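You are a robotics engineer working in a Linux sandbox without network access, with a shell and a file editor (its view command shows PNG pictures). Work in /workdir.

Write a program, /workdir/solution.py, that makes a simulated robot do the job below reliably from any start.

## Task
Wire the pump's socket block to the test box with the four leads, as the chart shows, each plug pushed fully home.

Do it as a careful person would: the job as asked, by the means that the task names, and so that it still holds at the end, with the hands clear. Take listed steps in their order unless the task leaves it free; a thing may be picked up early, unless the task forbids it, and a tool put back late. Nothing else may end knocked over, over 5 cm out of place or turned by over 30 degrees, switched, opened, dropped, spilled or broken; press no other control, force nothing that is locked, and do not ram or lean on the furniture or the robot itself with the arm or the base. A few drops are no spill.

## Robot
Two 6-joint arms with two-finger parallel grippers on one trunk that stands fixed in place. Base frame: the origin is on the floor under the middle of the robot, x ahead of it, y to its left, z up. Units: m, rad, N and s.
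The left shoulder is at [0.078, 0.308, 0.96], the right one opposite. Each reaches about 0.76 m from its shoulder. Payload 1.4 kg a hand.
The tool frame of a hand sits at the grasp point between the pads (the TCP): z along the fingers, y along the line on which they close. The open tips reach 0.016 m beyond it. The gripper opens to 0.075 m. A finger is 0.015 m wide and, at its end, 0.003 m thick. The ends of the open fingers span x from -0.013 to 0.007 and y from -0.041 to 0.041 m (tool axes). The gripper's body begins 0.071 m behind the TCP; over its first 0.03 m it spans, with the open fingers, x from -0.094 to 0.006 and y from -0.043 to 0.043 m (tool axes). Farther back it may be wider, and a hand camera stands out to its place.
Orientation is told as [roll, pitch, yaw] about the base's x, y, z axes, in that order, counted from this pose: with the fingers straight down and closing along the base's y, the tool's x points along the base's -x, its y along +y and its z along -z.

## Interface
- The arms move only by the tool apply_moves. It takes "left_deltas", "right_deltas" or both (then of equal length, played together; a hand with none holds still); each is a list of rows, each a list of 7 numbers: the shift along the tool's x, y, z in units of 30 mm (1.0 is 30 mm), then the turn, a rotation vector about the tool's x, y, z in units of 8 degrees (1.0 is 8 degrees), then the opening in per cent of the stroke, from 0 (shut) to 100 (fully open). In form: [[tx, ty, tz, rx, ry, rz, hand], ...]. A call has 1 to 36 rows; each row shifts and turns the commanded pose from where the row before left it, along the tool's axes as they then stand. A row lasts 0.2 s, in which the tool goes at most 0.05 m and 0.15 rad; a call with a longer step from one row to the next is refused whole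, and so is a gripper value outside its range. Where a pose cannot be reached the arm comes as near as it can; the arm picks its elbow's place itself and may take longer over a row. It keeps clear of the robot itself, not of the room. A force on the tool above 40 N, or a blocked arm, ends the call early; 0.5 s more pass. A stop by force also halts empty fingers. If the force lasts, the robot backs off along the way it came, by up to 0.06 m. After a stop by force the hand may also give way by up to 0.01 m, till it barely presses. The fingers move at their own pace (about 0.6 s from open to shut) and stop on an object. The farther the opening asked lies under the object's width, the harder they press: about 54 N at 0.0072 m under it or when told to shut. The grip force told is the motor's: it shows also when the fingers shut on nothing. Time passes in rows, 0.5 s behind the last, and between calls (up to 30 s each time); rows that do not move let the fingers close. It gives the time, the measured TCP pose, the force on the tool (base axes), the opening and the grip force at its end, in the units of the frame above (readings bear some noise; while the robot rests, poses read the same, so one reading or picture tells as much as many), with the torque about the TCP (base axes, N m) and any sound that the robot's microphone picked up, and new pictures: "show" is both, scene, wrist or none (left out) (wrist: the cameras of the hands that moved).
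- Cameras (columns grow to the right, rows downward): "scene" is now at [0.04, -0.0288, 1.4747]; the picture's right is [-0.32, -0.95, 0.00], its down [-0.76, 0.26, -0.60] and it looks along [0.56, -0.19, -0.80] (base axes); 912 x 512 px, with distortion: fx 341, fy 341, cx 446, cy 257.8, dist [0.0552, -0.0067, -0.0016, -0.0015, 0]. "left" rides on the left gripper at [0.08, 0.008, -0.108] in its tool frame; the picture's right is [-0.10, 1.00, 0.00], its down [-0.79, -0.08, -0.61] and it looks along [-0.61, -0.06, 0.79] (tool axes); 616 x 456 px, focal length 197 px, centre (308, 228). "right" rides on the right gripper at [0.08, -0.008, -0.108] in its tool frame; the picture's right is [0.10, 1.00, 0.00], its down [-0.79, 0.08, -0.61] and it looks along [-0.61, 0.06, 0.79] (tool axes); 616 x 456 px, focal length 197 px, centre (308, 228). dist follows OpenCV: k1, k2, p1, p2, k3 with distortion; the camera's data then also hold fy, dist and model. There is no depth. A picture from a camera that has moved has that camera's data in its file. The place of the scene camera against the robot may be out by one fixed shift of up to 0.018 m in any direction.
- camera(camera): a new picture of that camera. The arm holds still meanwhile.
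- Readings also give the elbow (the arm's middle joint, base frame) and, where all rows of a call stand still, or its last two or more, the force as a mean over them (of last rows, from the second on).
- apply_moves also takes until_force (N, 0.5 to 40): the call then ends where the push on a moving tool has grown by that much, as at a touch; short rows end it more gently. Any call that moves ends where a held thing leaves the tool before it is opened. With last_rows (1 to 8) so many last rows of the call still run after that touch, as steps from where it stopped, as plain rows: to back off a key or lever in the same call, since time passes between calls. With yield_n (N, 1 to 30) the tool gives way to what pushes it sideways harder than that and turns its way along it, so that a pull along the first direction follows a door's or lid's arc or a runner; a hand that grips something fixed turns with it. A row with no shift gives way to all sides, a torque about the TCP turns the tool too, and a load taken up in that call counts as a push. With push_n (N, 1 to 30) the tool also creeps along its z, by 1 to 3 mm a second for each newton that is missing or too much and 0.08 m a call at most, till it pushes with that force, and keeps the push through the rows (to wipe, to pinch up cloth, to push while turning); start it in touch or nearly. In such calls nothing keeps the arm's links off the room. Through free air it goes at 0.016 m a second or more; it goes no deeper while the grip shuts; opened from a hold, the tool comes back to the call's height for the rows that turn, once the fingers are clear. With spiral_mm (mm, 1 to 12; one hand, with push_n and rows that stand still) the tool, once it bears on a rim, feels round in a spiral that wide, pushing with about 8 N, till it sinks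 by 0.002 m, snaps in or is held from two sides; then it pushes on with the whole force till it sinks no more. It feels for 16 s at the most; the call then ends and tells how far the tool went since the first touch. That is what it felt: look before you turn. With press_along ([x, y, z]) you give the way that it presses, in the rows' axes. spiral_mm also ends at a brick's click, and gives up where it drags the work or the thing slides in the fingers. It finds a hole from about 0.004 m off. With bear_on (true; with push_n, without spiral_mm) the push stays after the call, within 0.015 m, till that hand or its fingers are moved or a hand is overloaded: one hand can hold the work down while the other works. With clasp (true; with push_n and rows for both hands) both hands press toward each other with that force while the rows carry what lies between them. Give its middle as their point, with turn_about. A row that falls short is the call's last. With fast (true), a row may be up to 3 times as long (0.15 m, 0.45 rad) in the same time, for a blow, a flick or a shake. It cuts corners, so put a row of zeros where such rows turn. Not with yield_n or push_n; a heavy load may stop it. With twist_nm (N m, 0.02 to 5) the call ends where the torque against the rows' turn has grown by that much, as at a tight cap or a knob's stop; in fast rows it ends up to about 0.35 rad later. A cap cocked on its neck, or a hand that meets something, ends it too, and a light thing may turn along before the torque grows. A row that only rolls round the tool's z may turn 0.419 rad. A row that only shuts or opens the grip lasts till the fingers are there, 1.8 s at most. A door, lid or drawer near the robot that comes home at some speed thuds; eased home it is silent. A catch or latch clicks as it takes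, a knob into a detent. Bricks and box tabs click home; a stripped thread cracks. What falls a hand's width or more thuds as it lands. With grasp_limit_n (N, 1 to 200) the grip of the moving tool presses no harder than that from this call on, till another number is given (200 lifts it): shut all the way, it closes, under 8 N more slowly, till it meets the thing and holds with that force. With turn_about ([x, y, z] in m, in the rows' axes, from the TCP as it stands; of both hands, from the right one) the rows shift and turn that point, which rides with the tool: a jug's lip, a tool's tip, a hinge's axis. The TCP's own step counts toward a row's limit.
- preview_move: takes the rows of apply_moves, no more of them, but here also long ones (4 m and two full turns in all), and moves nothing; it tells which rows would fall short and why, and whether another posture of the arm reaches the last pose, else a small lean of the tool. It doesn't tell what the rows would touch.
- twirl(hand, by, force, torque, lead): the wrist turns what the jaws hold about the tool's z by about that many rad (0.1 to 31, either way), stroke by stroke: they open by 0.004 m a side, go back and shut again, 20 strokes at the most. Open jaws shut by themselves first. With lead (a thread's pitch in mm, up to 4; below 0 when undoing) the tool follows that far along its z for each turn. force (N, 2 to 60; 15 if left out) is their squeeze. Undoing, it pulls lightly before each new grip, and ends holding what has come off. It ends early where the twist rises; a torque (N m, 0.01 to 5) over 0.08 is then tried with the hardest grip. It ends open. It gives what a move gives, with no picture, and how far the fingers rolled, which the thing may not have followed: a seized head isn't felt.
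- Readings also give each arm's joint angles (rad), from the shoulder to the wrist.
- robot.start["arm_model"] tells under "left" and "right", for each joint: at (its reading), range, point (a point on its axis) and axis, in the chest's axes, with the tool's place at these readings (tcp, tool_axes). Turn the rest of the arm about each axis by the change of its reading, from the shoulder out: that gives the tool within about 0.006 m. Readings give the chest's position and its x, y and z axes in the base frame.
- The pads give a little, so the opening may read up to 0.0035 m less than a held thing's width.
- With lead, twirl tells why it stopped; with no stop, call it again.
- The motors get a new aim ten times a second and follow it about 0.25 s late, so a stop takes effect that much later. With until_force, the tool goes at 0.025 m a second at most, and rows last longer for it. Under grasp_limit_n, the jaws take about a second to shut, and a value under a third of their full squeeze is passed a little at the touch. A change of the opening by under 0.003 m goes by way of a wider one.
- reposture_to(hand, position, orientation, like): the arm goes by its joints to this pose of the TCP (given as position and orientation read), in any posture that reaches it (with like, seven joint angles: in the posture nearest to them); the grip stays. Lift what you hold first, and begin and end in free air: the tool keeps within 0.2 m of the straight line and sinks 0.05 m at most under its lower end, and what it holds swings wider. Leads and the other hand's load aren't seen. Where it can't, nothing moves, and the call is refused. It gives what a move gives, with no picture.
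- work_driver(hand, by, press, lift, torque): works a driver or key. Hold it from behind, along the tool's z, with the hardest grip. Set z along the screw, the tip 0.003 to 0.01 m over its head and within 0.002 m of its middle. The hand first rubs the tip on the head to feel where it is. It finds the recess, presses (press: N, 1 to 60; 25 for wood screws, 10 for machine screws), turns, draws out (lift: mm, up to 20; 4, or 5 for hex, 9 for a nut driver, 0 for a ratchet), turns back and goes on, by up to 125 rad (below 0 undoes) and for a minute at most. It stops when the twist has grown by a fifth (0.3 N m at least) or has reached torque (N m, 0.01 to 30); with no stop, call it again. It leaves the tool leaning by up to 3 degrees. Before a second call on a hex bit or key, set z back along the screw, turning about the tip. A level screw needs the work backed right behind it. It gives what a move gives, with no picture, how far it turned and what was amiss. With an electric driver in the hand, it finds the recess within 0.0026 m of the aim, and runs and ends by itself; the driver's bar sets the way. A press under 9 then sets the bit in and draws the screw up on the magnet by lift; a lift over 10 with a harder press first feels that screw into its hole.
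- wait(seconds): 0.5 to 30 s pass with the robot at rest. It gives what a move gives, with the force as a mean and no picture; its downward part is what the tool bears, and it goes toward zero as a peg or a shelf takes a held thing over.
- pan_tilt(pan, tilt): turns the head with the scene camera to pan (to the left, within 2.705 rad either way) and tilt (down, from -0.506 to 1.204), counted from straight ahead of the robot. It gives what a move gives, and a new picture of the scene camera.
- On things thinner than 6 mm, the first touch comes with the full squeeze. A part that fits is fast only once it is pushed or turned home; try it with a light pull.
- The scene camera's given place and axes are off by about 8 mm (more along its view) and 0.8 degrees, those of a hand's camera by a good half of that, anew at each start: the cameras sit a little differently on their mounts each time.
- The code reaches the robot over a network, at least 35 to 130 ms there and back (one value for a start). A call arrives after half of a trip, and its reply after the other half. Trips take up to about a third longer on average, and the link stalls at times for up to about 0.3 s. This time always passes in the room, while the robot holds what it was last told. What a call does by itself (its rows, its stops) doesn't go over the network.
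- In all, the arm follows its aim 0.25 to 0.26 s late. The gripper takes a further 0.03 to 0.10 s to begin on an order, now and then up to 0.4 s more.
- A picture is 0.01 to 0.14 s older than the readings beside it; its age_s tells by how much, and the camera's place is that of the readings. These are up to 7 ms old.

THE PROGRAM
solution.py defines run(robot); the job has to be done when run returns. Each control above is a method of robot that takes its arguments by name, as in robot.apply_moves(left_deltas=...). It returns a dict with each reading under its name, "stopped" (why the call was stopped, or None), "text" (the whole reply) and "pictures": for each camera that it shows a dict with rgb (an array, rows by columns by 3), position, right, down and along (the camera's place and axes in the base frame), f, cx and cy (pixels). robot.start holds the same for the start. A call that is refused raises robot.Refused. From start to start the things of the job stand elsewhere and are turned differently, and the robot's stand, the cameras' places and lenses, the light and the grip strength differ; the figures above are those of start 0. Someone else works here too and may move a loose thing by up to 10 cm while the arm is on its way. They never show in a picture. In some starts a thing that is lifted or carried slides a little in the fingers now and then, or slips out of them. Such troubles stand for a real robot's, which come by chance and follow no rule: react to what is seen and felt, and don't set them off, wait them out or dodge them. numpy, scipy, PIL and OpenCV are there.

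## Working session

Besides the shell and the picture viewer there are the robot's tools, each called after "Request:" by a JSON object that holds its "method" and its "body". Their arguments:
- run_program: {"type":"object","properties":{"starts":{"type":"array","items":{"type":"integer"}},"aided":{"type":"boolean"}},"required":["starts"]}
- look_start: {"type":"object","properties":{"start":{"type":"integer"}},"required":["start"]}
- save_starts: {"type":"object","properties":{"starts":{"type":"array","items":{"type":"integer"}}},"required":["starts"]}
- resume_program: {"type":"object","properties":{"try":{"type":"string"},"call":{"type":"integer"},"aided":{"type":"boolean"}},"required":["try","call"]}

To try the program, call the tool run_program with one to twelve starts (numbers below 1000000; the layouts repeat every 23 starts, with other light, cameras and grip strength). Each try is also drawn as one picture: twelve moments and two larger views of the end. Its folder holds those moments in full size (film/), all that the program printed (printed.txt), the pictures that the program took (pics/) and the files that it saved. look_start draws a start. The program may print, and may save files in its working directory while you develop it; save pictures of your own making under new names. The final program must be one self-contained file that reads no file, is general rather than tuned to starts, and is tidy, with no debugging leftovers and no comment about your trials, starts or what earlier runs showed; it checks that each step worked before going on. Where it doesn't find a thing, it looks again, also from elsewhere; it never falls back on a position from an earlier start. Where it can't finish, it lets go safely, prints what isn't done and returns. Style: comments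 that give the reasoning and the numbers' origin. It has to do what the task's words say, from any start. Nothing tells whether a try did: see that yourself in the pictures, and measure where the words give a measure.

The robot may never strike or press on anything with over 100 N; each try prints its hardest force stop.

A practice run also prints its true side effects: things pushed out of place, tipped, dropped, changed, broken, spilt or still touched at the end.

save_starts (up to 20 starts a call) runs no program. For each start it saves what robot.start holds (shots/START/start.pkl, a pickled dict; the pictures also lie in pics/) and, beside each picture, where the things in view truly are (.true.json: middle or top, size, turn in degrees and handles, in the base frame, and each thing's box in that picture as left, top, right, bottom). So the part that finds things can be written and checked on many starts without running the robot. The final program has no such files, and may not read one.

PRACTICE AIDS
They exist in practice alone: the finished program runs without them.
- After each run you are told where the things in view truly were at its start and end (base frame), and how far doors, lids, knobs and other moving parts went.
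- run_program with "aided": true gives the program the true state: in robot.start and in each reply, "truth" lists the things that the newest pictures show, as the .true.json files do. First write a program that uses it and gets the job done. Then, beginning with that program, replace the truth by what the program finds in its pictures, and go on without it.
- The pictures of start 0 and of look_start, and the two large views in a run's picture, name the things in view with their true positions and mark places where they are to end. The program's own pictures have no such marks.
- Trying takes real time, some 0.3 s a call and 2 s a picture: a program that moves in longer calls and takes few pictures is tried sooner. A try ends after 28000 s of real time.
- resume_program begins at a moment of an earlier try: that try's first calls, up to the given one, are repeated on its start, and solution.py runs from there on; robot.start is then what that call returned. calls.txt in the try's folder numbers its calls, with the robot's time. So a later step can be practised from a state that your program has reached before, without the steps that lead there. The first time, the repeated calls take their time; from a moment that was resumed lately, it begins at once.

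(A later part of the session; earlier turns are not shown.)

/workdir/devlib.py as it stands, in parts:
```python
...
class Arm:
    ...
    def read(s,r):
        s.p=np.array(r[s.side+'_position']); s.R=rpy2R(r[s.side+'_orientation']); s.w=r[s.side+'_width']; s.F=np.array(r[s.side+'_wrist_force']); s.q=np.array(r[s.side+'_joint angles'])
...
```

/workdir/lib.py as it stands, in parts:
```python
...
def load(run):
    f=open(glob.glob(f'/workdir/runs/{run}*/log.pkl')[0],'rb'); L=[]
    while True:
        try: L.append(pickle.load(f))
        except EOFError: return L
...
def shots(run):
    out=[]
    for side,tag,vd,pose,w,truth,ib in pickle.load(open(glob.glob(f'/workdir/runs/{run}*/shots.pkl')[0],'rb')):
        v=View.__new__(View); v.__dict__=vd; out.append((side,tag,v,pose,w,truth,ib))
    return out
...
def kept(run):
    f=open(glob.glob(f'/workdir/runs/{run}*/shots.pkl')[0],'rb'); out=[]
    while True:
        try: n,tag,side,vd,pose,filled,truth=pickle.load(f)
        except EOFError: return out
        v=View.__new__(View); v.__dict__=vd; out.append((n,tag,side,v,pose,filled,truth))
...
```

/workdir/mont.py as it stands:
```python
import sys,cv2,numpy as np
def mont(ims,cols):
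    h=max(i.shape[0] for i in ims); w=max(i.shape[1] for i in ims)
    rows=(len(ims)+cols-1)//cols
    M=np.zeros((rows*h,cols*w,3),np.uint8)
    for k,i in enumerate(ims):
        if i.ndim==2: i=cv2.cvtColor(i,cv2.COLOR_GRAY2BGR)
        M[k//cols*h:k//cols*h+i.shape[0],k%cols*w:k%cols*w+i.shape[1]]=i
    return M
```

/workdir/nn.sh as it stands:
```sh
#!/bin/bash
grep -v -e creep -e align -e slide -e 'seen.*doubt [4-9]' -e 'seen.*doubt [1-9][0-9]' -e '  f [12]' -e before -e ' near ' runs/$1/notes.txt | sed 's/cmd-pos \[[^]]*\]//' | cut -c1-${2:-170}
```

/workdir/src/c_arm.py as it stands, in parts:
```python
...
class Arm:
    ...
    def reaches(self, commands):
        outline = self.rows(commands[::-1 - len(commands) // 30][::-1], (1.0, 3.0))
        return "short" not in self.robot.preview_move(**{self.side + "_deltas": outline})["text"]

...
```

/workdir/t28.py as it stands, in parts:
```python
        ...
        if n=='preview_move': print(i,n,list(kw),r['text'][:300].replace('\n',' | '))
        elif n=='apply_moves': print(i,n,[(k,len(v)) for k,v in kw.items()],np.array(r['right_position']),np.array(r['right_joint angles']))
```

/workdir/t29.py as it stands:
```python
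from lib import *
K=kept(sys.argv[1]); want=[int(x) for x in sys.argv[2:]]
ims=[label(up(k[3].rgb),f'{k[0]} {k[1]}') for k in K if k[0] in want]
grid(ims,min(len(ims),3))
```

```bash
cd /workdir; cat src/e_job.py
```

```text
# ---------------------------------------------------------------- the job
# Hand poses of the left arm, mirrored for the right: x, y from the middle, z (m), heading, tilt, roll (deg).
MOUNT_VIEW = (-0.13, 0.18, 0.04, 0, 5, 0)
PANEL_VIEWS = [(-0.14, 0.10, 0.10, 0, 25, 0), (-0.11, 0.02, 0.05, 10, 20, -25), (-0.07, 0.01, 0.03, 0, 45, -20),
               (-0.07, 0.13, 0.03, 0, 45, 0), (-0.08, 0.20, 0.05, -5, 40, 20), (-0.05, 0.22, 0.17, -10, 20, 0),
               (-0.12, 0.27, 0.10, -25, 25, 0), (-0.05, 0.30, 0.05, -30, 44, 0)]
BENCH_VIEWS = [(-0.02, 0.38, 0.20, 0, 18, 0), (-0.10, 0.25, 0.14, 0, 8, 0), (-0.11, 0.04, 0.12, 0, 8, -10),
               (-0.10, 0.48, 0.16, 0, 8, 0), (0.02, 0.52, 0.18, 10, 22, 0), (0.06, 0.40, 0.13, -35, 20, 0)]
SOCKET_VIEW = (-0.07, 0.12, 0.07, 0, 15, 0)
HOVER = 0.06  # from this high the hand's camera has a good look at what the fingers are to take
FACE = 0.004  # x of the pin's tip when it touches a ring; home is 13.6 mm farther in
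CABLE_GRIP = 0.0012  # shut no farther, the pads hold the thin cable without squeezing it out below
CARGO = np.c_[carry(HELD, [[0, 0, 0], [0.015, 0, 0], [0.03, 0, 0]]), [PLUG_RADIUS] * 3]


def raised(hand, height):
    """The hand lifted within the plane between its fingers, so that they pass what lies there."""
    return shifted(hand, *(height * unit(UP - hand[2, 1] * hand[:3, 1])))


class Job:
    def __init__(self, robot):
        self.robot, self.faces = robot, Faces()
        self.arms = [Arm(robot, "left"), Arm(robot, "right")]
        self.arms[0].other, self.arms[1].other = self.arms[::-1]
        self.panel = self.active = None
        self.home = {}  # the sockets whose plug is known to be home, with the count of pops heard by then
        self.tried = []  # what has been tried, and where
        self.hints = {}  # where a lead's loose plug was left, to look there first

    # ---- getting about
    def spot(self, arm, x, y, z, heading, tilt, roll):
        return frame(hand_axes(arm.sign * rad(heading), rad(tilt), arm.sign * rad(roll)), [x, MIDDLE + arm.sign * y, z])

    def solids(self):
        """Boxes round the fixed things, the trunk, and the plugs that are in with their drooping cables."""
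        x, y = inv(self.panel)[:2, 3]
        boxes = [*FIXTURES, [-1, x + 0.17, y - 0.36, y + 0.36, 0.2]]
        for y in (seat(socket)[1, 3] for socket in self.faces.filled):
            boxes += [[-0.046, 0.0, y - 0.008, y + 0.008, 0.008], [-0.09, 0.0, y - 0.012, y + 0.012, -0.005]]
        return np.array(boxes)

    def obstacles(self):
        """What a free move stays clear of: also the leads on the bench."""
        return np.array([*self.solids(), [BENCH_EDGE, 0.5, -1, 1, BENCH + 0.015]])

    def park(self, arm):
        rest = arm.base @ frame(FINGERS_DOWN, [0.27, arm.sign * 0.5, 1.0])
        return any(arm.travel(rest, self.obstacles()) for _ in range(2))

    def go(self, arm, goal, opening=STROKE):
        """Takes an empty hand to a pose, with the other one out of its way."""
        if self.active not in (None, arm) and not self.park(self.active):
            note("PARK FAILED")
            return False
        self.active, arm.opening, arm.trim = arm, opening, np.eye(4)
        return arm.travel(goal, self.obstacles())

    def sight(self, view):
        return Sight(view, [seat(socket) for socket in self.faces.filled])

    def align(self, arm):
        """Takes a picture near the panel, and trims the arm's poses to agree with it."""
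        view = arm.look()
        pose, model, _ = self.faces.locate(view, 0.004, 0.01)
        note("      align", len(model), gap(view.pose, pose) * K6)
        if len(model) >= 5:
            arm.trim, view.pose = pose @ inv(view.pose) @ arm.trim, pose
        return view

    # ---- finding the panel and the arms' errors
    def find_panel(self):
        """Finds the panel with the head's camera, which looks about if the first picture doesn't show it."""
        panel, match = self.faces.search(View(self.robot.start["pictures"]["scene"]))
        for pan in (0.0, -0.3, 0.3):
            if match < 0.5:
                panel, match = self.faces.search(View(self.robot.pan_tilt(pan=pan, tilt=0.9)["pictures"]["scene"]))
        note("match %.2f" % match)
        if match >= 0.5:
            self.panel = panel
            for arm in self.arms:
                arm.base = inv(panel)
        return match >= 0.5

    def calibrate(self, arm):
        """Shows the panel to a hand's camera from many postures, and fits the arm's errors to that."""
        self.go(arm, self.spot(arm, *MOUNT_VIEW))
        arm.mount = arm.find_mount(arm.look())
        first = arm.base, arm.mount
        for _ in range(2):
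            for place in PANEL_VIEWS:
                if self.go(arm, self.spot(arm, *place)):
                    view = arm.look()
                    _, model, seen = self.faces.locate(view, 0.03, 0.06)
                    if len(model) >= 9:
                        arm.sightings.append((arm.angles, view, model, seen))
                        arm.calibrate(*first)
            note(arm.side, "n %d" % len(arm.sightings), arm.fitted * 1000)
            if len(arm.sightings) >= 6:
                self.panel = inv(arm.base)
                return True
        return False

    # ---- choosing
    def roll_for(self, arm, socket):
        """The least roll about the plug with which an arm reaches a socket with its elbow bent enough to push.

        Beside a plug that is in, there is room for 35 degrees.
        """
        beside = any(0 < arm.sign * (SOCKETS[socket] - SOCKETS[other]) < 90 for other in self.faces.filled)
        for roll in -arm.sign * rad([0, 10, 20, 30, 35] + ([] if beside else [45, 55, 65])):
            if arm.posture(seat(socket, roll) @ inv(HELD), 0.95) is not None:
                return roll
        return None

    def regret(self, kind, pose):
        """What has been tried at a place costs more each time."""
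        return sum(1.5 for tried, place in self.tried
                   if tried == kind and norm(place[:2, 3] - pose[:2, 3]) < 0.015 and abs(place[:3, 0] @ pose[:3, 0]) > 0.85)

    def choose(self, colour, socket):
        """Looks for a lead from one place after another, till there is something promising to do."""
        hint = self.hints.pop(colour, [0.1, MIDDLE + (0.38 if colour in ("green", "blue") else -0.38)])
        views = [(arm, self.spot(arm, *place)) for place in BENCH_VIEWS for arm in self.arms]
        # The other arm's views come last, as changing arms takes time.
        views.sort(key=lambda item: norm(item[1][:2, 3] - hint) + 0.3 * (item[0].sign * (hint[1] - MIDDLE) < 0))
        options = []
        for count, (arm, pose) in enumerate(views):
            if self.go(arm, pose):
                note("view", arm.side, pp(pose))
                options += Outlook(self, self.sight(arm.look()), colour, socket).options()
                note("   truth", tp(colour))
            if any(option[0] < 1.0 + 0.7 * count for option in options):
                break
        return cheapest(options)

    # ---- handling
    def pinch(self, arm, hand, opening):
        """Sets the fingertips down on the bench and shuts them. Sideways they would wedge there, so they aim first."""
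        if not arm.settle(shifted(hand, z=0.016), [0.003, 0.002, 0.004]):
            return False
        st(arm, "   near", shifted(hand, z=0.016))
        arm.move(shifted(arm.pose, z=hand[2, 3] - 0.004 - arm.pose[2, 3]), pace=0.004)
        st(arm, "   down", hand)
        return arm.grip(opening)

    def let_go(self, arm, opening):
        arm.grip(opening)
        arm.cargo = np.zeros((0, 4))
        arm.move(raised(arm.pose, 0.045))

    def drag(self, arm, colour, piece, hand, goal):
        """Pinches a cable and drags it, low over the bench, with its plugs trailing."""
        self.tried.append(("pinch", piece))
        self.hints[colour] = piece[:2, 3]
        if not self.go(arm, shifted(hand, z=HOVER), CABLE_OPENING):
            return
        sight, across = self.sight(arm.look()), np.linspace(-0.009, 0.009, 19)
        strip = carry(piece, np.dstack([*np.meshgrid(np.linspace(-0.005, 0.005, 5), across), np.zeros((19, 5))]))
        profile = sight.view.sample(sight.images[colour], strip).mean(1)
        note("   profile", profile * 10)
        if profile.max() < 0.3:
            return
        shut = self.pinch(arm, shifted(hand, *piece[:3, 1] * (profile @ across / profile.sum())), CABLE_GRIP)
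        st(arm, "   pinched")
        if shut and arm.width < 0.005:
            arm.move(shifted(arm.pose, z=0.01), shifted(goal, z=0.012), shifted(goal, z=0.004))
            self.hints[colour] = goal[:2, 3] + [0.08, 0]
        st(arm, "   dragged")
        self.let_go(arm, CABLE_OPENING)

    def fit_plug(self, arm, colour, socket, plug, hand):
        """Takes a plug and pushes it home, or else puts it back."""
        self.tried.append(("take", plug))
        self.hints[colour] = plug[:2, 3]
        if not self.pick(arm, colour, plug, hand):
            return
        place, roll = arm.pose, self.roll_for(arm, socket)
        stage = frame(hand_axes(0, TILT, roll), [STAGE, seat(socket)[1, 3], 0.05])
        if arm.move(shifted(place, z=0.05)) and self.carry(arm, stage) and self.insert(arm, colour, socket, roll):
            self.faces.filled[socket] = colour
            self.let_go(arm, PLUG_OPENING)
        elif self.holds(arm):
            self.put_back(arm, place)
        else:
            note("   LOST")
            self.hints[colour] = arm.pose[:2, 3]
            self.let_go(arm, PLUG_OPENING)

    def pick(self, arm, colour, plug, hand):
        if not self.go(arm, shifted(hand, z=HOVER), PLUG_OPENING):
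            return False
        # The plug may have been moved meanwhile, and from here the arm's own errors cancel.
        sight, first = self.sight(arm.look()), np.r_[plug[:2, 3], heading_of(plug)]
        step, agreement = sight.fit(colour, lambda x: lying(*(first + x)), np.array([0.005, 0.005, 0.2]))
        note("   hover", pp(lying(*(first + step))), "%.2f" % agreement, "truth", tp(colour))
        if agreement < 0.55:
            self.tried.append(("look", plug))
            return False
        plug = lying(*(first + step))
        way = cheapest(grasps(sight, plug, [arm], self.solids()))
        if way is None:
            return False
        shut = self.pinch(arm, way[2], 0.0)
        st(arm, "   shut")
        if not (shut and self.holds(arm)):
            self.let_go(arm, PLUG_OPENING)
            return False
        arm.cargo = CARGO
        arm.ahead = np.clip(carry(inv(arm.pose @ HELD), plug[:3, 3])[0], -0.008, 0.008)
        return True

    def holds(self, arm):
        """Whether there is a barrel between the fingers, and no more: the pads give, so 14 mm reads as 12."""
        return 0.0095 < arm.width < 0.0138

    def carry(self, arm, goal):
        """Brings a plug to goal round the corner of the boxes, so that its cable doesn't fall over them."""
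        ways, beside = [goal], max(arm.pose, goal, key=lambda pose: abs(pose[1, 3] - MIDDLE))
        if beside[0, 3] > -0.06 and abs(beside[1, 3] - MIDDLE) > 0.25:
            ways.insert(0, frame(hand_axes(0, TILT), [STAGE, np.clip(beside[1, 3], MIDDLE - 0.3, MIDDLE + 0.3), 0.05]))
        done = all(self.holds(arm) and arm.travel(way, self.obstacles(), 0.025) for way in ways)
        st(arm, "   carried %s" % done)
        return done and self.holds(arm)

    def put_back(self, arm, place):
        """Lays a plug down where it was taken or, if there is no way back, in front of where it is."""
        note("   PUT BACK")
        if arm.pose[0, 3] > STAGE + 0.01 and abs(arm.pose[1, 3] - MIDDLE) < 0.245:
            arm.move(shifted(arm.pose, x=-0.03), shifted(arm.pose, x=STAGE - arm.pose[0, 3], z=0.05 - arm.pose[2, 3]))
        arm.trim = np.eye(4)
        if not self.carry(arm, shifted(place, z=0.05)):
            place = frame(hand_axes(heading_of(arm.pose), TILT), [*arm.pose[:2, 3], place[2, 3]])
        if self.holds(arm) and arm.move(shifted(place, z=0.02)):
            arm.move(shifted(place, z=0.002), pace=0.004)
        self.let_go(arm, PLUG_OPENING)

    def insert(self, arm, colour, socket, roll):
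        """Finds the hole by feel and pushes the plug home.

        The pin's place in the hand is least sure up and down. So it is set on the ring above the
        hole, and slides down under a light push till it drops in. Sideways the hole takes it from
        2.5 mm off; later tries search wider.
        """
        mouth = frame(turn([roll, 0, 0]), panel_point(SOCKETS[socket]) + [FACE, 0, 0])
        axes, tip, face = hand_axes(0, TILT, roll), carry(HELD, [PLUG_TIP + arm.ahead, 0, 0]), 0.0

        def at(*point):
            return frame(axes, carry(mouth, point) - axes @ tip)

        def where():
            return carry(inv(mouth) @ arm.pose, tip)

        def held(x):
            return HELD @ frame(turn([0, x[2], 0]), [arm.ahead + x[0], 0, x[1]])

        arm.move(at(-0.035, 0, 0.01))
        for aside, span in ((0, 0.0045), (0, 0.008), (0.0025, 0.007), (-0.0025, 0.007)):
            # The plug may have slid or tipped in the fingers, so each try begins with a look at it.
            if not (self.holds(arm) and arm.move(at(face - 0.022, 0, 0.005))):
                return False
            sight = self.sight(self.align(arm))
            slip, agreement = sight.fit(colour, lambda x: arm.pose @ held(x), np.array([0.001, 0.002, 0.1]))
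            note("   in hand", slip * [1000, 1000, 57.3], "%.2f" % agreement, "ahead %.1f" % (arm.ahead * 1000), "true", in_hand(arm, colour))
            trust = np.clip((agreement - 0.5) / 0.35, 0, 1)
            if not -rad(10) < trust * slip[2] < rad(14):
                return False
            span += min((1 - trust) * abs(slip[1] - PLUG_TIP * slip[2]), 0.003)
            axes = hand_axes(0, TILT + np.clip(trust * slip[2] - rad(3), 0, rad(7)), roll)
            tip = carry(held(trust * slip * [0, 1, 1]), [PLUG_TIP, 0, 0])

            arm.settle(at(face - 0.006, aside, span), [0.004, 0.0012, 0.0025])
            note("      before", where() * 1000)
            arm.move(at(face + 0.002, aside, span), pace=0.003)
            for _ in range(8):  # creep on till 2 N no longer move the pin
                face = where()[0]
                arm.move(at(face + 0.001, aside, span), push=[2, 0, 0], at=tip)
                note("      creep", where() * 1000)
                if where()[0] < face + 0.001 or not self.holds(arm):
                    break
            self.align(arm)
            face = where()[0]
            note("   touch", where() * 1000, "true", in_hand(arm, colour))
            for _ in range(8 if self.holds(arm) else 0):  # slide down till it drops in, catches, or has passed the hole
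                height = where()[2]
                arm.move(at(face, aside, height - 0.004), pace=0.001, push=mouth[:3, :3] @ [2, 0, -1.2], at=tip)
                note("      slide", where() * 1000)
                if where()[0] > face + 0.002 or where()[2] < -span or (height < span - 0.002 and where()[2] > height - 0.0005):
                    break
            if self.holds(arm):
                arm.move(at(*where()), push=[8, 0, 0], at=tip)
                self.align(arm)
            note("   8 N", where() * 1000, "true", in_hand(arm, colour))
            if self.holds(arm) and where()[0] > face + 0.002:
                snapped = self.press(arm, socket, axes, tip)
                note("   pressed", (where() - [face, 0, 0]) * 1000, snapped)
                if snapped or where()[0] > face + 0.006:
                    return True
        return False

    def press(self, arm, socket, axes, tip):
        """Pushes till the plug is heard to snap home, which takes 14 to 18 N, and eases off."""
        snaps = arm.heard.count("snap")
        for force in (17, 20, 22, 24):
            if self.holds(arm) and arm.heard.count("snap") == snaps:
                arm.move(frame(axes, arm.pose[:3, 3] + [0.001, 0, 0]), push=[force, 0, 0], at=tip)
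                st(arm, "   f %d" % force)
        arm.move(frame(axes, arm.pose[:3, 3]))
        self.align(arm)
        if arm.heard.count("snap") > snaps:
            self.home[socket] = self.pops()
        return arm.heard.count("snap") > snaps

    # ---- checking
    def pops(self):
        """How often a plug has been heard to come out of its catch."""
        return sum(arm.heard.count("pop") for arm in self.arms)

    def standing_out(self, sight, socket):
        """How well a plug shows in a socket, and how far from home; that is good to some 5 mm."""
        out, agreement = sight.fit(self.faces.filled[socket], lambda x: seat(socket, out=x[0]), np.array([0.005]))
        note("   seated", socket, out * 1000, "%.2f" % agreement, "truth", tp(self.faces.filled[socket]))
        return agreement, out[0]

    def press_again(self, socket, out):
        """Takes a plug that is in its socket afresh and presses it. If it looks home and doesn't give, it is home."""
        note("== again", socket, out)
        for arm in sorted(self.arms, key=lambda arm: -arm.sign * (seat(socket)[1, 3] - MIDDLE)):
            roll = self.roll_for(arm, socket)
            if roll is not None:
                hand = seat(socket, roll, max(out - 0.002, 0)) @ inv(HELD)
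                if self.go(arm, raised(hand, 0.045), PLUG_OPENING):
                    self.align(arm)
                    if arm.settle(raised(hand, 0.02), [0.002, 0.0015, 0.004]) and arm.move(hand, pace=0.004) and arm.grip(0.0):
                        before, held = arm.pose[0, 3], self.holds(arm)
                        self.press(arm, socket, hand[:3, :3], carry(HELD, [PLUG_TIP, 0, 0]))
                        st(arm, "   again %.1f" % (1000 * (arm.pose[0, 3] - before)))
                        if held and out < 0.006 and arm.pose[0, 3] < before + 0.002:
                            self.home[socket] = self.pops()
                    self.let_go(arm, PLUG_OPENING)
                return

    def inspect(self):
        """Looks at the plugs from both sides. One that is gone is forgotten; one that may not be home is pressed again."""
        sights = [self.sight(self.align(arm)) for arm in self.arms[::-1] if self.go(arm, self.spot(arm, *SOCKET_VIEW))]
        for socket in list(self.faces.filled) if sights else []:
            outs = [out for agreement, out in (self.standing_out(sight, socket) for sight in sights) if agreement > 0.5]
            sure = self.home.get(socket) == self.pops()
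            if not outs and not sure:
                del self.faces.filled[socket]
            elif outs and (not sure or min(outs) > 0.007):
                self.home.pop(socket, None)
                self.press_again(socket, np.mean(outs))

    def undone(self):
        return [(colour, socket) for colour in CHART for socket in CHART[colour] if self.home.get(socket) != self.pops()]

    def wire(self, colour, socket):
        """Works on a lead till a plug of it is in that socket, or nothing more comes to mind."""
        for _ in range(10):
            if socket in self.faces.filled:
                return True
            note("==", colour, socket)
            option = self.choose(colour, socket)
            if option is None:
                break
            _, action, arguments = option
            note("  do", action.__name__, "%.2f" % option[0], arguments[0].side, [pp(x) for x in arguments if isinstance(x, np.ndarray)])
            action(*arguments)
        return socket in self.faces.filled

    def work(self):
        if not self.find_panel():
            print("The socket panel was not found.")
            return
        for arm in self.arms:
            self.park(arm)
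        if not all(self.calibrate(arm) for arm in self.arms[::-1]):
            print("The hand cameras did not get a good enough look at the panel.")
            return
        for _ in range(3):
            for colour, sockets in CHART.items():
                all(self.wire(colour, socket) for socket in sockets)
            self.inspect()
            if not self.undone():
                break

    def withdraw(self):
        """Lays down whatever is still held, and takes the hands clear."""
        for arm in sorted(self.arms, key=lambda arm: arm is not self.active) if self.panel is not None else []:
            if len(arm.cargo):
                self.put_back(arm, grasp_of(lying(STAGE, arm.pose[1, 3], 0)))
            elif arm.width < CABLE_OPENING / 2:
                self.let_go(arm, PLUG_OPENING)
            self.park(arm)


def run(robot):
    job = Job(robot)
    try:
        job.work()
    except robot.Refused as refusal:
        print("The robot refused a move:", refusal)
    job.withdraw()
    for colour, socket in job.undone():
        print(f"Not done: the {colour} lead is not known to be home in {socket}.")
    if not job.undone():
        print("All four leads are wired as the chart shows, and their plugs are home.")
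```

```bash
cd /workdir; for s in 4 6 10 14 16 11; do echo == $s; head -4 runs/021_start$s/notes.txt | cut -c1-200; done; cat > t35.py <<'E'
from lib import *
L=load('021_start1/../021_start1') if 0 else load('021_start1/')
for i,(n,kw,r) in enumerate(L):
    if i>22: print(i,n,{k:(len(v) if isinstance(v,list) else v) for k,v in kw.items()}, r.get('right_position'), r['text'][:300].replace('\n',' | ') if n=='preview_move' else '')
E
sed -i "s#load('021_start1/../021_start1') if 0 else load('021_start1/')#load('021_start1')#" t35.py; python3 - <<'E'
import re
s=open('/workdir/lib.py').read()
s=s.replace("glob.glob(f'/workdir/runs/{run}*/log.pkl')[0]","(glob.glob(f'/workdir/runs/{run}/log.pkl')+glob.glob(f'/workdir/runs/{run}*/log.pkl'))[0]")
s=s.replace("f=open(glob.glob(f'/workdir/runs/{run}*/shots.pkl')[0],'rb')","f=open((glob.glob(f'/workdir/runs/{run}/shots.pkl')+glob.glob(f'/workdir/runs/{run}*/shots.pkl'))[0],'rb')")
open('/workdir/lib.py','w').write(s)
E
python3 t35.py
```

```text
== 4
0 match 0.61
31 right n 8 [ 18.6 -32.4   2.1  -5.1 -18.6   8.2   2.5   5.6   7.  -48.3  19.8  20.7  23.   22.5   5.2]
31 PARK FAILED
32 PARK FAILED
== 6
0 match 0.78
31 right n 8 [  3.3 -14.8  -0.1   0.2 -19.4  -2.5  -2.3   0.9  -2.2 -60.1   8.1  15.3   0.3  20.    2.3]
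31 PARK FAILED
32 PARK FAILED
== 10
0 match 0.66
31 right n 8 [ 18.9 -10.3   1.7   2.2 -16.    8.9   0.4  -4.1   9.2 -43.7  33.   10.7  -4.7   5.3   5. ]
31 PARK FAILED
32 PARK FAILED
== 14
0 match 0.85
31 right n 8 [ 14.5  12.8   2.9   3.2 -17.2  18.6   9.6   2.1   3.6 -47.2  26.9 -20.9  -0.6   6.5   0.9]
31 PARK FAILED
32 PARK FAILED
== 16
0 match 0.68
31 right n 8 [ 17.9 -12.9  -0.3  -4.6  -7.2  -1.8  -9.3 -14.9   9.7 -40.3 -35.2  -5.6  -2.3  -1.8   6.5]
31 PARK FAILED
32 PARK FAILED
== 11
0 match 0.80
31 right n 8 [ 52.8  10.3  -1.    0.3 -25.1  16.6 -12.3  -6.4  20.9 -14.2   9.9 -35.   -8.4   5.2   0.3]
60 left n 0 [0. 0. 0. 0. 0. 0. 0. 0. 0. 0. 0. 0. 0. 0. 0.]
84 left n 0 [0. 0. 0. 0. 0. 0. 0. 0. 0. 0. 0. 0. 0. 0. 0.]
23 preview_move {'right_deltas': 20} None every row is in reach
24 apply_moves {'right_deltas': 20} [0.4451, -0.3396, 0.9494] 
25 camera {'camera': 'right'} None 
26 preview_move {'right_deltas': 9} None every row is in reach
27 apply_moves {'right_deltas': 9} [0.377, -0.387, 0.8788] 
28 camera {'camera': 'right'} None 
29 preview_move {'right_deltas': 7} None every row is in reach
30 apply_moves {'right_deltas': 7} [0.4483, -0.4185, 0.8256] 
31 camera {'camera': 'right'} None 
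32 camera {'camera': 'left'} None 
33 preview_move {'left_deltas': 2} None every row is in reach
34 apply_moves {'left_deltas': 2} [0.4489, -0.419, 0.8258] 
```

```bash
cd /workdir; ./nn.sh 021_start18 190 | grep -v -e ' seen ' -e ' down ' -e ' shut ' -e carried -e touch -e '8 N' | head -230
```

```text
0 match 0.74
31 right n 8 [ 40.1 -23.1  -4.2 -10.3 -20.4  10.5  -6.6   1.1   2.8  -6.1 -58.   45.4  -2.2  10.4   8. ]
60 left n 8 [ 29.  -10.9  -0.5   1.1 -16.7  -9.7  -6.7 -12.1  17.2 -14.7  59.3  20.1   5.9   6.3  -5.9]
60 == green EARTH
62 view left (60,195,130 h-35)
63    orders [0.] [0.] []
63    truth (100,137,-38 h-20 t90) (82,87,-38 h-20 t90)
65 view left (-20,175,200 h-0)
66    orders [0.3] [0.3] []
66    truth (100,137,-38 h-20 t90) (82,87,-38 h-20 t90)
68 view left (20,315,180 h10)
69    orders [0.1 0.2] [0.  0.1] []
69    truth (100,137,-38 h-20 t90) (82,87,-38 h-20 t90)
69   do fit_plug 1.67 left ['(97,143,-38 h-20)', '(88,146,-26 h-20)']
72    hover (97,146,-38 h-21) 0.80 truth (100,137,-38 h-20 t90) (82,87,-38 h-20 t90)
88    in hand [ 0.3 -4.3  3.2] 0.71 ahead 0.8 true (-48.0,-13.6,7.0 t90) rel (4.6,-12.3,1.4)
103    in hand [ 0.3 -4.2  3. ] 0.70 ahead 0.8 true (-54.0,-9.7,6.0 t90) rel (4.6,-11.8,0.8)
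120       ! ['heard: snap', 'stopped in row 2 (left hand): the arm was blocked; the commanded pose is now the measured one']
122    pressed [13.8  0.3 -4.7] True
125 == green PE
128 view left (60,195,130 h-35)
129    orders [3.1] [inf] ['(-127,232,-38 h137)']
129    drag 1.7 (-39,127,-25 h-88) (-178,70,-25 h-88) -> (-126,205,-38 h83)
129    truth (-16,-12,0 h0 t90) (81,85,-38 h-17 t90)
131 view left (-20,175,200 h-0)
132    orders [0.3] [0.3] []
132    truth (-16,-12,0 h0 t90) (81,85,-38 h-17 t90)
132   do fit_plug 0.00 left ['(77,92,-38 h-18)', '(68,95,-26 h-8)']
135    hover (77,94,-38 h-17) 0.66 truth (-16,-12,0 h0 t90) (81,85,-38 h-17 t90)
151    in hand [ 0.8 -4.4  4.8] 0.40 ahead -1.8 true (-38.0,-308.9,10.0 t90) rel (8.5,-12.4,-0.2)
168       ! ['heard: snap']
171    pressed [13.6 -0.2 -0.3] True
174 == yellow 12 uF
179 view right (-20,-585,200 h-0)
180    orders [6.8 6.8] [inf inf] ['(127,-432,-38 h26)']
180    drag 1.3 (-56,-513,-25 h-85) (-162,-619,-25 h-85) -> (14,-514,-38 h37)
180    truth (130,-454,-38 h14 t90)
180   do drag -2.96 right ['(-56,-511,-43 h-85)', '(-56,-513,-25 h-85)', '(-162,-619,-25 h-85)']
183    profile [0.  0.  0.  0.  0.  0.  0.  2.1 5.7 8.4 9.6 9.4 6.4 2.8 0.7 0.1 0.  0.  0. ]
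187    pinched pos [ -55.1 -513.4  -25.4]   F [-0.5 -0.7  6.1] w 0.0012 sq 53.1
189    dragged pos [-161.1 -617.5  -19.6]   F [0.5 0.5 1.4] w 0.0011 sq 52.9
192 == yellow 12 uF
194 view right (-100,-685,160 h-0)
195    orders [1.6 2.6] [1.4 0.3] []
195    drag 1.1 (-148,-632,-25 h-35) (-185,-647,-25 h-35) -> (-12,-536,-38 h36)
195    truth (15,-502,-38 h6 t90) (20,-530,-38 h24 t90)
195   do drag -0.59 right ['(-150,-631,-43 h-35)', '(-148,-632,-25 h-35)', '(-185,-647,-25 h-35)']
198    profile [0.  0.  0.  0.  1.8 5.5 8.6 9.8 9.6 7.4 3.5 1.3 0.2 0.  0.  0.  0.  0.  0. ]
202    pinched pos [-151.  -634.6  -24.6]   F [0.5 0.4 9.6] w 0.001 sq 53.1
204    dragged pos [-184.6 -645.1  -20.7]   F [0.3 0.5 1.9] w 0.0009 sq 53.0
207 == yellow 12 uF
209 view right (-100,-685,160 h-0)
210    orders [0.5 0.7] [0.1 0.5] []
210    truth (-14,-518,-38 h3 t90) (-6,-550,-38 h21 t90)
210   do fit_plug 0.00 right ['(-4,-533,-38 h23)', '(-13,-536,-26 h23)']
213    hover (-5,-534,-38 h22) 0.89 truth (-14,-518,-38 h3 t90) (-6,-550,-38 h21 t90)
228    in hand [-5.1  0.8 -5.9] 0.82 ahead -0.6 true (-52.0,-385.7,8.0 t90) rel (-1.6,-12.3,1.9)
240       ! ['stopped in row 5 (right hand): the arm was blocked; the commanded pose is now the measured one']
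242       ! ['heard: snap', 'stopped in row 11 (right hand): the arm was blocked; the commanded pose is now the measured one']
244    pressed [11.6  0.3  2.5] True
247 == yellow Z
250 view right (-20,-585,200 h-0)
251    orders [0.] [0.] []
251    truth (-14,-516,-38 h-38 t90) (-18,-387,0 h0 t90)
251   do fit_plug 0.00 right ['(-15,-503,-38 h-36)', '(-23,-498,-26 h-36)']
255    hover (-14,-506,-38 h-36) 0.84 truth (-14,-516,-38 h-38 t90) (-18,-387,0 h0 t90)
270    in hand [-3.3  0.  -4. ] 0.78 ahead -2.5 true (-50.0,-146.7,9.0 t93) rel (-2.0,-12.2,3.2)
283       ! ['heard: snap']
286    pressed [13.5  0.2 -2.1] True
289 == blue V
294 view left (60,195,130 h-35)
295    orders [3.3] [inf] []
295    truth (-21,13,-8 h156 t61) (-6,-277,-39 h81 t90)
297 view left (-20,175,200 h-0)
298    orders [3.2] [inf] []
298    drag 4.1 (-80,-201,-25 h73) (-108,-229,-25 h73) -> (-25,-21,-38 h83)
298    truth (-21,13,-8 h156 t61) (-6,-277,-39 h81 t90)
300 view left (20,315,180 h10)
301    truth (-21,13,-8 h156 t61) (-6,-277,-39 h81 t90)
303 view left (-100,275,160 h-0)
304    orders [3.3] [inf] []
304    truth (-21,13,-8 h156 t61) (-6,-277,-39 h81 t90)
306 view left (-100,45,140 h-0)
307    orders [7.1 7.1] [inf inf] []
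307    truth (-21,13,-8 h156 t61) (-6,-277,-39 h81 t90)
309 view left (-110,-165,120 h-0)
310    orders [6.9 6.7] [inf 2.9] []
310    truth (-21,13,-8 h156 t61) (-6,-277,-39 h81 t90)
310   do fit_plug 3.00 left ['(-1,48,-38 h-40)', '(-7,56,-26 h-60)']
314    hover (3,39,-38 h-47) 0.00 truth (-21,13,-8 h156 t61) (-6,-277,-39 h81 t90)
314 == blue V
316 view left (-100,45,140 h-0)
317    orders [7. 7.] [inf inf] []
317    truth (-21,13,-8 h156 t61) (-6,-277,-39 h81 t90)
319 view left (-20,175,200 h-0)
320    orders [3.2] [inf] []
320    drag 4.1 (-80,-200,-25 h73) (-108,-229,-25 h73) -> (-25,-20,-38 h83)
320    truth (-21,13,-8 h156 t61) (-6,-277,-39 h81 t90)
322 view left (60,195,130 h-35)
323    orders [3.3] [inf] []
323    truth (-21,13,-8 h156 t61) (-6,-277,-39 h81 t90)
325 view left (-110,-165,120 h-0)
326    orders [6.9 6.9] [4.5 inf] []
326    truth (-21,13,-8 h156 t61) (-6,-277,-39 h81 t90)
328 view left (-100,275,160 h-0)
329    orders [3.3] [inf] []
329    truth (-21,13,-8 h156 t61) (-6,-277,-39 h81 t90)
331 view left (20,315,180 h10)
332    truth (-21,13,-8 h156 t61) (-6,-277,-39 h81 t90)
332   do drag 3.85 right ['(-80,-202,-43 h73)', '(-80,-200,-25 h73)', '(-108,-229,-25 h73)']
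337    profile [0. 0. 0. 0. 0. 0. 0. 0. 0. 0. 0. 0. 0. 0. 0. 0. 0. 0. 0.]
337 == blue V
342 view left (-110,-165,120 h-0)
343    orders [6.9 6.9] [inf 4.5] []
343    truth (-20,14,-10 h160 t59) (-6,-277,-39 h81 t90)
345 view left (-100,45,140 h-0)
346    orders [7. 7.] [inf inf] []
346    truth (-20,14,-10 h160 t59) (-6,-277,-39 h81 t90)
350 view right (-110,-245,120 h-0)
351    orders [7.8 7.8] [inf inf] []
351    drag 7.3 (-70,-175,-26 h-102) (-172,-217,-26 h-67) -> (-80,-209,-38 h19)
351    truth (-20,14,-10 h160 t59) (-6,-277,-39 h81 t90)
351   do drag 2.35 left ['(-69,-169,-43 h-127)', '(-70,-175,-26 h-102)', '(-172,-217,-26 h-67)']
357    profile [0.  0.  0.  0.  0.  0.  0.  0.  0.  0.1 1.3 4.4 4.9 2.8 0.3 0.  0.  0.  0. ]
365    pinched pos [ -68.2 -178.4  -25.4]   F [ 1.3 -0.4  6.2] w 0.0022 sq 52.9
367    dragged pos [ -80.1 -180.5  -14.6]   F [17.7  9.1 -0.1] w 0.0018 sq 53.3
370       ! ['stopped in row 4 (left hand): the held thing left the tool; the commanded pose is now the measured one']
370 == blue V
375 view right (-110,-245,120 h-0)
376    orders [7.2 7.2] [inf inf] []
376    drag 7.5 (-80,-205,-25 h-41) (-182,-163,-25 h-41) -> (-47,-58,-38 h36)
376    truth (-21,13,-12 h145 t57) (-6,-277,-39 h81 t90)
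378 view right (-100,-455,140 h-0)
379    truth (-21,13,-12 h145 t57) (-6,-277,-39 h81 t90)
383 view left (-110,-165,120 h-0)
384    orders [5.3 6.9] [inf 4.5] []
384    truth (-21,13,-12 h145 t57) (-6,-277,-39 h81 t90)
388 view right (-20,-585,200 h-0)
389    truth (-21,13,-12 h145 t57) (-6,-277,-39 h81 t90)
391 view right (-100,-685,160 h-0)
392    truth (-21,13,-12 h145 t57) (-6,-277,-39 h81 t90)
392   do drag 5.12 right ['(-78,-207,-43 h139)', '(-80,-205,-25 h-41)', '(-182,-163,-25 h-41)']
397    profile [0.  0.  0.  0.1 0.6 1.4 2.4 3.3 4.4 5.5 6.6 7.3 7.5 7.3 6.4 5.3 4.1 2.9 1.6]
401    pinched pos [ -86.1 -213.2  -24.1]   F [-3.4 -0.3  7.5] w 0.0 sq 40.8
403    dragged pos [-185.6 -163.1  -22.6]   F [ 1.  -0.2  2.3] w 0.0 sq 41.1
406 == blue V
411 view left (-110,-165,120 h-0)
412    orders [3.9] [inf] []
412    truth (-21,13,-12 h135 t57) (-6,-277,-38 h81 t90)
414 view left (-100,45,140 h-0)
415    orders [7. 7.] [inf inf] []
415    drag 5.4 (-94,-182,-25 h-99) (-172,-104,-25 h-99) -> (-43,-249,-38 h-34)
415    truth (-21,13,-12 h135 t57) (-6,-277,-38 h81 t90)
415   do drag 0.63 left ['(-94,-180,-43 h-99)', '(-94,-182,-25 h-99)', '(-172,-104,-25 h-99)']
418    profile [0.  0.  1.4 4.4 7.5 8.3 6.6 3.4 0.8 0.  0.  0.  0.  0.  0.  0.  0.  0.  0. ]
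422    pinched pos [-102.1 -181.1  -25.3]   F [-3.4  4.2  5.8] w 0.0016 sq 53.2
424    dragged pos [-145.1 -121.2   -8.8]   F [ 3.4 -1.6  3.7] w 0.0016 sq 52.8
427 == blue V
430 view left (-110,-165,120 h-0)
431    orders [7. 7.] [inf inf] ['(15,36,-38 h65)']
431    drag 4.9 (-39,-214,-25 h11) (-149,-214,-25 h-0) -> (-79,-219,-38 h-9)
431    truth (-21,13,-25 h117 t41) (-12,-275,-39 h76 t90)
431   do drag 0.40 right ['(-36,-214,-43 h11)', '(-39,-214,-25 h11)', '(-149,-214,-25 h-0)']
437    profile [0. 0. 0. 0. 0. 0. 0. 0. 0. 0. 0. 0. 0. 0. 0. 0. 0. 0. 0.]
437 == blue V
439 view right (-110,-245,120 h-0)
440    orders [3.9] [inf] []
440    truth (-21,13,-25 h117 t41) (-12,-275,-39 h76 t90)
442 view right (-100,-455,140 h-0)
443    truth (-21,13,-25 h117 t41) (-12,-275,-39 h76 t90)
445 view right (-20,-585,200 h-0)
446    truth (-21,13,-25 h117 t41) (-12,-275,-39 h76 t90)
450 view left (-110,-165,120 h-0)
451    orders [7. 7.] [inf inf] ['(15,39,-38 h64)']
451    drag 5.0 (-93,-205,-25 h-14) (-157,-232,-25 h20) -> (-35,-229,-38 h-17)
451    truth (-21,13,-25 h117 t41) (-12,-275,-39 h76 t90)
451   do drag 0.59 left ['(-95,-205,-43 h-14)', '(-93,-205,-25 h-14)', '(-157,-232,-25 h20)']
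454    profile [ 0.   0.   0.   0.   0.   0.   1.1  5.2  9.2 10.   9.9  8.2  3.3  0.1  0.   0.   0.   0.   0. ]
458    pinched pos [ -92.3 -202.4  -24.7]   F [0.5 1.2 5.7] w 0.0007 sq 52.8
460    dragged pos [-154.  -231.4  -14.6]   F [0.9 0.1 1.7] w 0.0006 sq 52.3
463 == blue V
468 view right (-110,-245,120 h-0)
469    orders [7.1 7.1] [inf inf] ['(-11,18,-38 h50)']
469    drag 4.7 (-100,-198,-25 h34) (-178,-276,-25 h45) -> (-66,-226,-38 h5)
469    truth (-23,6,-7 h91 t65) (-42,-262,-39 h81 t90)
469   do drag 0.09 left ['(-102,-200,-43 h34)', '(-100,-198,-25 h34)', '(-178,-276,-25 h45)']
475    profile [ 1.9  7.3  9.9 10.   9.9  8.   3.3  0.2  0.   0.   0.   0.   0.   0.   0.   0.   0.   0.   0. ]
482    pinched pos [-100.2 -201.7  -25. ]   F [-2.7  3.   5.6] w 0.0 sq 51.1
484    dragged pos [-178.3 -269.2  -23.2]   F [-2.9  7.9  1.6] w 0.0 sq 50.7
487 == blue V
492 view right (-110,-245,120 h-0)
493    orders [2.2 1.8] [0.1 1. ] []
493    drag 3.2 (-119,-183,-25 h-89) (-155,-168,-25 h-54) -> (-122,-199,-38 h-38)
493    truth (-33,-20,10 h69 t115) (-81,-243,-38 h136 t90)
495 view right (-100,-455,140 h-0)
496    orders [3.8 4.6] [ 0. inf] []
496    drag 3.8 (-107,-165,-25 h28) (-172,-192,-25 h48) -> (-105,-169,-38 h17)
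496    truth (-33,-20,10 h69 t115) (-81,-243,-38 h136 t90)
496   do fit_plug 1.50 left ['(7,73,-38 h-112)', '(8,82,-26 h-92)']
502    hover (6,66,-38 h-106) 0.00 truth (-33,-20,10 h69 t115) (-81,-243,-38 h136 t90)
502 == blue V
504 view left (-20,175,200 h-0)
505    orders [3.4] [inf] []
505    drag 1.7 (-80,-90,-26 h30) (-145,-63,-26 h-4) -> (-63,-58,-38 h15)
505    truth (-33,-20,10 h69 t115) (-81,-243,-38 h136 t90)
507 view left (-100,45,140 h-0)
508    orders [5.7 3.9] [2.7 inf] ['(25,64,-38 h70)']
508    drag 4.6 (-125,-142,-25 h86) (-125,-252,-25 h52) -> (-112,-230,-38 h48)
508    truth (-33,-20,10 h69 t115) (-81,-243,-38 h136 t90)
508   do drag 1.28 left ['(-85,-93,-43 h30)', '(-80,-90,-26 h30)', '(-145,-63,-26 h-4)']
511    profile [0.  0.  0.  0.  0.  0.  0.1 0.9 3.5 7.1 9.4 9.4 7.7 4.7 1.7 0.2 0.  0.  0. ]
515    pinched pos [-82.3 -88.7 -25.7]   F [ 0.9 -0.4  6.6] w 0.0018 sq 53.3
517    dragged pos [-148.1  -61.2  -20.8]   F [-1.1  1.5  3. ] w 0.0018 sq 53.4
520 == red L
524 view right (-20,-585,200 h-0)
525    orders [6.9 6.9] [inf inf] []
525    drag 0.9 (48,-596,-25 h-62) (-62,-596,-25 h-62) -> (138,-558,-38 h16)
525    truth (243,-505,-38 h-16 t90) (228,-557,-38 h-16 t90)
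525   do drag -6.00 right ['(47,-594,-43 h-62)', '(48,-596,-25 h-62)', '(-62,-596,-25 h-62)']
528    profile [0.  0.  0.  0.  0.  0.  0.1 1.7 5.5 8.7 9.9 9.  5.7 2.2 0.4 0.  0.  0.  0. ]
532    pinched pos [  50.5 -597.3  -25. ]   F [ 3.  -0.2  6.6] w 0.0006 sq 52.6
534    dragged pos [ -58.1 -594.   -17.7]   F [1.  1.1 2.4] w 0.0004 sq 52.8
537 == red L
539 view right (-20,-585,200 h-0)
540    orders [3.3 3.3] [0.  0.2] []
540    drag 0.8 (111,-506,-25 h6) (96,-543,-25 h40) -> (135,-519,-38 h25)
540    truth (154,-524,-38 h-9 t90) (143,-579,-38 h-14 t90)
540   do drag -2.49 right ['(109,-506,-43 h6)', '(111,-506,-25 h6)', '(96,-543,-25 h40)']
543    profile [ 0.   0.   0.   0.   0.   0.1  3.   8.4 10.  10.   9.4  5.2  0.7  0.   0.   0.   0.   0.   0. ]
547    pinched pos [ 112.9 -507.2  -25.7]   F [-5.   0.8  3.6] w 0.0013 sq 53.1
```

```bash
cd /workdir; ./nn.sh 021_start18 190 | grep -v -e ' seen ' -e ' down ' -e ' shut ' -e carried -e touch -e '8 N' | tail -n +231; python3 t29.py 021_start18 63 129 132 295 298 307 310 343 431; ls runs/021_start18 runs/021_start18/film
```

```text
549    dragged pos [  97.6 -539.3  -19.2]   F [ 1.1 -0.1  1.2] w 0.0013 sq 52.7
552 == red L
554 view right (-20,-585,200 h-0)
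555    orders [3.3 3.1] [0. 0.] []
555    drag 0.8 (-62,-592,-25 h-78) (-99,-576,-25 h-78) -> (120,-564,-38 h-2)
555    truth (139,-525,-38 h-4 t90) (142,-579,-38 h-14 t90)
555   do drag -2.31 right ['(-63,-589,-43 h-78)', '(-62,-592,-25 h-78)', '(-99,-576,-25 h-78)']
558    profile [0.  0.  0.  0.  0.2 2.1 5.8 8.5 9.8 9.  5.5 2.1 0.4 0.  0.  0.  0.  0.  0. ]
562    pinched pos [ -63.7 -594.1  -25. ]   F [0.2 1.8 6.5] w 0.0018 sq 53.1
564    dragged pos [ -98.1 -577.3  -21. ]   F [-0.6 -1.3  2.1] w 0.0018 sq 53.6
567 == red L
569 view right (-20,-585,200 h-0)
570    orders [0.8 0.6] [0. 0.] []
570    truth (108,-529,-38 h-11 t90) (114,-585,-38 h-16 t90)
570   do fit_plug 0.00 right ['(114,-570,-38 h-16)', '(105,-567,-26 h-16)']
573    hover (114,-572,-38 h-16) 0.86 truth (108,-529,-38 h-11 t90) (114,-585,-38 h-16 t90)
588    in hand [-1.6  0.7 -6.8] 0.83 ahead -0.3 true (-51.0,-225.7,8.0 t90) rel (0.9,-12.3,1.1)
601       ! ['heard: snap']
604    pressed [11.7  0.3  3. ] True
607 == red U
610 view right (-20,-585,200 h-0)
611    orders [0.2] [0.2] []
611    truth (119,-495,-39 h-165 t90) (-16,-227,0 h1 t90)
611   do fit_plug 0.00 right ['(104,-484,-38 h14)', '(95,-486,-26 h14)']
614    hover (103,-483,-38 h13) 0.87 truth (119,-495,-39 h-165 t90)
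630    in hand [-0.8  0.5 -7.2] 0.85 ahead -0.5 true (-35.0,-54.7,10.0 t91) rel (16.7,-12.2,1.7)
646       ! ['heard: snap']
649    pressed [11.1  0.2  3. ] True
660    seated EARTH [1.5] 0.67 truth (-16,-12,0 h0 t90) (-16,-307,0 h0 t90)
660    seated EARTH [4.6] 0.81 truth (-16,-12,0 h0 t90) (-16,-307,0 h0 t90)
660    seated PE [-0.2] 0.76 truth (-16,-12,0 h0 t90) (-16,-307,0 h0 t90)
660    seated PE [-0.4] 0.79 truth (-16,-12,0 h0 t90) (-16,-307,0 h0 t90)
660    seated 12 uF [3.3] 0.81 truth (-18,-147,0 h0 t90) (-18,-387,0 h-1 t91)
660    seated 12 uF [-1.4] 0.81 truth (-18,-147,0 h0 t90) (-18,-387,0 h-1 t91)
660    seated Z [1.] 0.76 truth (-18,-147,0 h0 t90) (-18,-387,0 h-1 t91)
660    seated Z [3.4] 0.79 truth (-18,-147,0 h0 t90) (-18,-387,0 h-1 t91)
660    seated L [1.1] 0.83 truth (-0,-57,0 h-180 t91) (-16,-227,0 h0 t90)
660    seated L [2.3] 0.84 truth (-0,-57,0 h-180 t91) (-16,-227,0 h0 t90)
660    seated U [0.4] 0.80 truth (-0,-57,0 h-180 t91) (-16,-227,0 h0 t90)
660    seated U [3.8] 0.86 truth (-0,-57,0 h-180 t91) (-16,-227,0 h0 t90)
660 == blue V
662 view left (-110,-165,120 h-0)
663    orders [7.4 7.4] [inf inf] []
663    drag 9.1 (-125,-185,-25 h-61) (-174,-136,-25 h-45) -> (-140,-173,-38 h-48)
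663    truth (-48,-41,-38 h18 t90) (-81,-243,-38 h136 t90)
665 view left (-100,45,140 h-0)
666    orders [7.3 7.3] [inf inf] []
666    drag 2.9 (-164,-68,-25 h45) (-164,172,-25 h11) -> (-108,82,-38 h-72)
666    truth (-48,-41,-38 h18 t90) (-81,-243,-38 h136 t90)
666   do drag -4.43 left ['(-166,-70,-43 h45)', '(-164,-68,-25 h45)', '(-164,172,-25 h11)']
669    profile [ 0.   0.   0.   0.   0.   0.3  2.5  7.5  9.9 10.   8.4  4.1  0.6  0.   0.   0.   0.   0.   0. ]
675    pinched pos [-168.5  -67.9  -25.2]   F [-1.5  0.8  8. ] w 0.0009 sq 53.1
678    dragged pos [-168.3  168.5  -24.4]   F [ 0.  -1.3  3. ] w 0.0006 sq 52.2
681 == blue V
683 view left (-20,175,200 h-0)
684    orders [0.] [0.] []
684    truth (-75,78,-38 h-31 t90) (-125,-106,-39 h138 t90)
686 view left (-100,275,160 h-0)
687    orders [0.3 0.7] [0. 0.] []
687    truth (-75,78,-38 h-31 t90) (-125,-106,-39 h138 t90)
687   do fit_plug 0.00 left ['(-140,-91,-38 h-42)', '(-148,-84,-26 h-42)']
690    hover (-139,-85,-38 h-43) 0.91 truth (-75,78,-38 h-31 t90) (-125,-106,-39 h138 t90)
702    in hand [-1.3 -0.1 -9.2] 0.85 ahead 0.4 true (-32.0,-105.7,7.0 t90) rel (18.6,-12.5,0.4)
715       ! ['heard: snap']
718    pressed [12.2  0.1  4.6] True
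721 == blue N
723 view left (-110,-165,120 h-0)
724    orders [0.] [0.] []
724    truth (-73,70,-39 h14 t90) (-0,-102,0 h-179 t90)
724   do fit_plug 0.00 left ['(-73,82,-38 h16)', '(-82,80,-26 h16)']
728    hover (-72,83,-38 h16) 0.83 truth (-73,70,-39 h14 t90) (-0,-102,0 h-179 t90)
744    in hand [-1.7 -1.1 -5.9] 0.82 ahead 1.7 true (-52.0,-267.7,5.0 t89) rel (1.8,-12.2,0.9)
757       ! ['heard: snap']
760    pressed [11.2  0.6  1.7] True
774    seated EARTH [-1.] 0.66 truth (-16,-12,0 h0 t90) (-16,-307,0 h0 t90)
774    seated EARTH [4.6] 0.81 truth (-16,-12,0 h0 t90) (-16,-307,0 h0 t90)
774    seated PE [0.6] 0.74 truth (-16,-12,0 h0 t90) (-16,-307,0 h0 t90)
774    seated PE [-0.9] 0.79 truth (-16,-12,0 h0 t90) (-16,-307,0 h0 t90)
774    seated 12 uF [3.3] 0.74 truth (-18,-147,0 h0 t90) (-18,-387,0 h-1 t91)
774    seated 12 uF [-1.2] 0.81 truth (-18,-147,0 h0 t90) (-18,-387,0 h-1 t91)
774    seated Z [1.8] 0.78 truth (-18,-147,0 h0 t90) (-18,-387,0 h-1 t91)
774    seated Z [3.8] 0.80 truth (-18,-147,0 h0 t90) (-18,-387,0 h-1 t91)
774    seated L [1.2] 0.83 truth (-0,-57,0 h-180 t90) (-16,-227,0 h0 t90)
774    seated L [1.8] 0.83 truth (-0,-57,0 h-180 t90) (-16,-227,0 h0 t90)
774    seated U [0.9] 0.81 truth (-0,-57,0 h-180 t90) (-16,-227,0 h0 t90)
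774    seated U [3.5] 0.85 truth (-0,-57,0 h-180 t90) (-16,-227,0 h0 t90)
774    seated V [1.] 0.81 truth (-16,-267,0 h0 t89) (-0,-102,0 h-180 t90)
774    seated V [2.6] 0.80 truth (-16,-267,0 h0 t89) (-0,-102,0 h-180 t90)
774    seated N [1.4] 0.63 truth (-16,-267,0 h0 t89) (-0,-102,0 h-180 t90)
774    seated N [1.6] 0.82 truth (-16,-267,0 h0 t89) (-0,-102,0 h-180 t90)
778 END 778 (-16,-12,0 h0 t90) (-16,-307,0 h0 t90) | (-18,-147,0 h0 t90) (-18,-387,0 h-1 t91) | (-16,-267,0 h0 t89) (-0,-102,0 h-180 t90) | (-0,-57,0 h-180 t90) (-16,-227,0 h0 t90)
runs/021_start18:
calls.txt
film
film.png
log.pkl
notes.txt
pics
printed.txt
shots.pkl
solution.py

runs/021_start18/film:
00_0s.png
01_39s.png
02_87s.png
03_126s.png
04_176s.png
05_249s.png
06_391s.png
07_545s.png
08_677s.png
09_796s.png
10_979s.png
11_1124s.png
```

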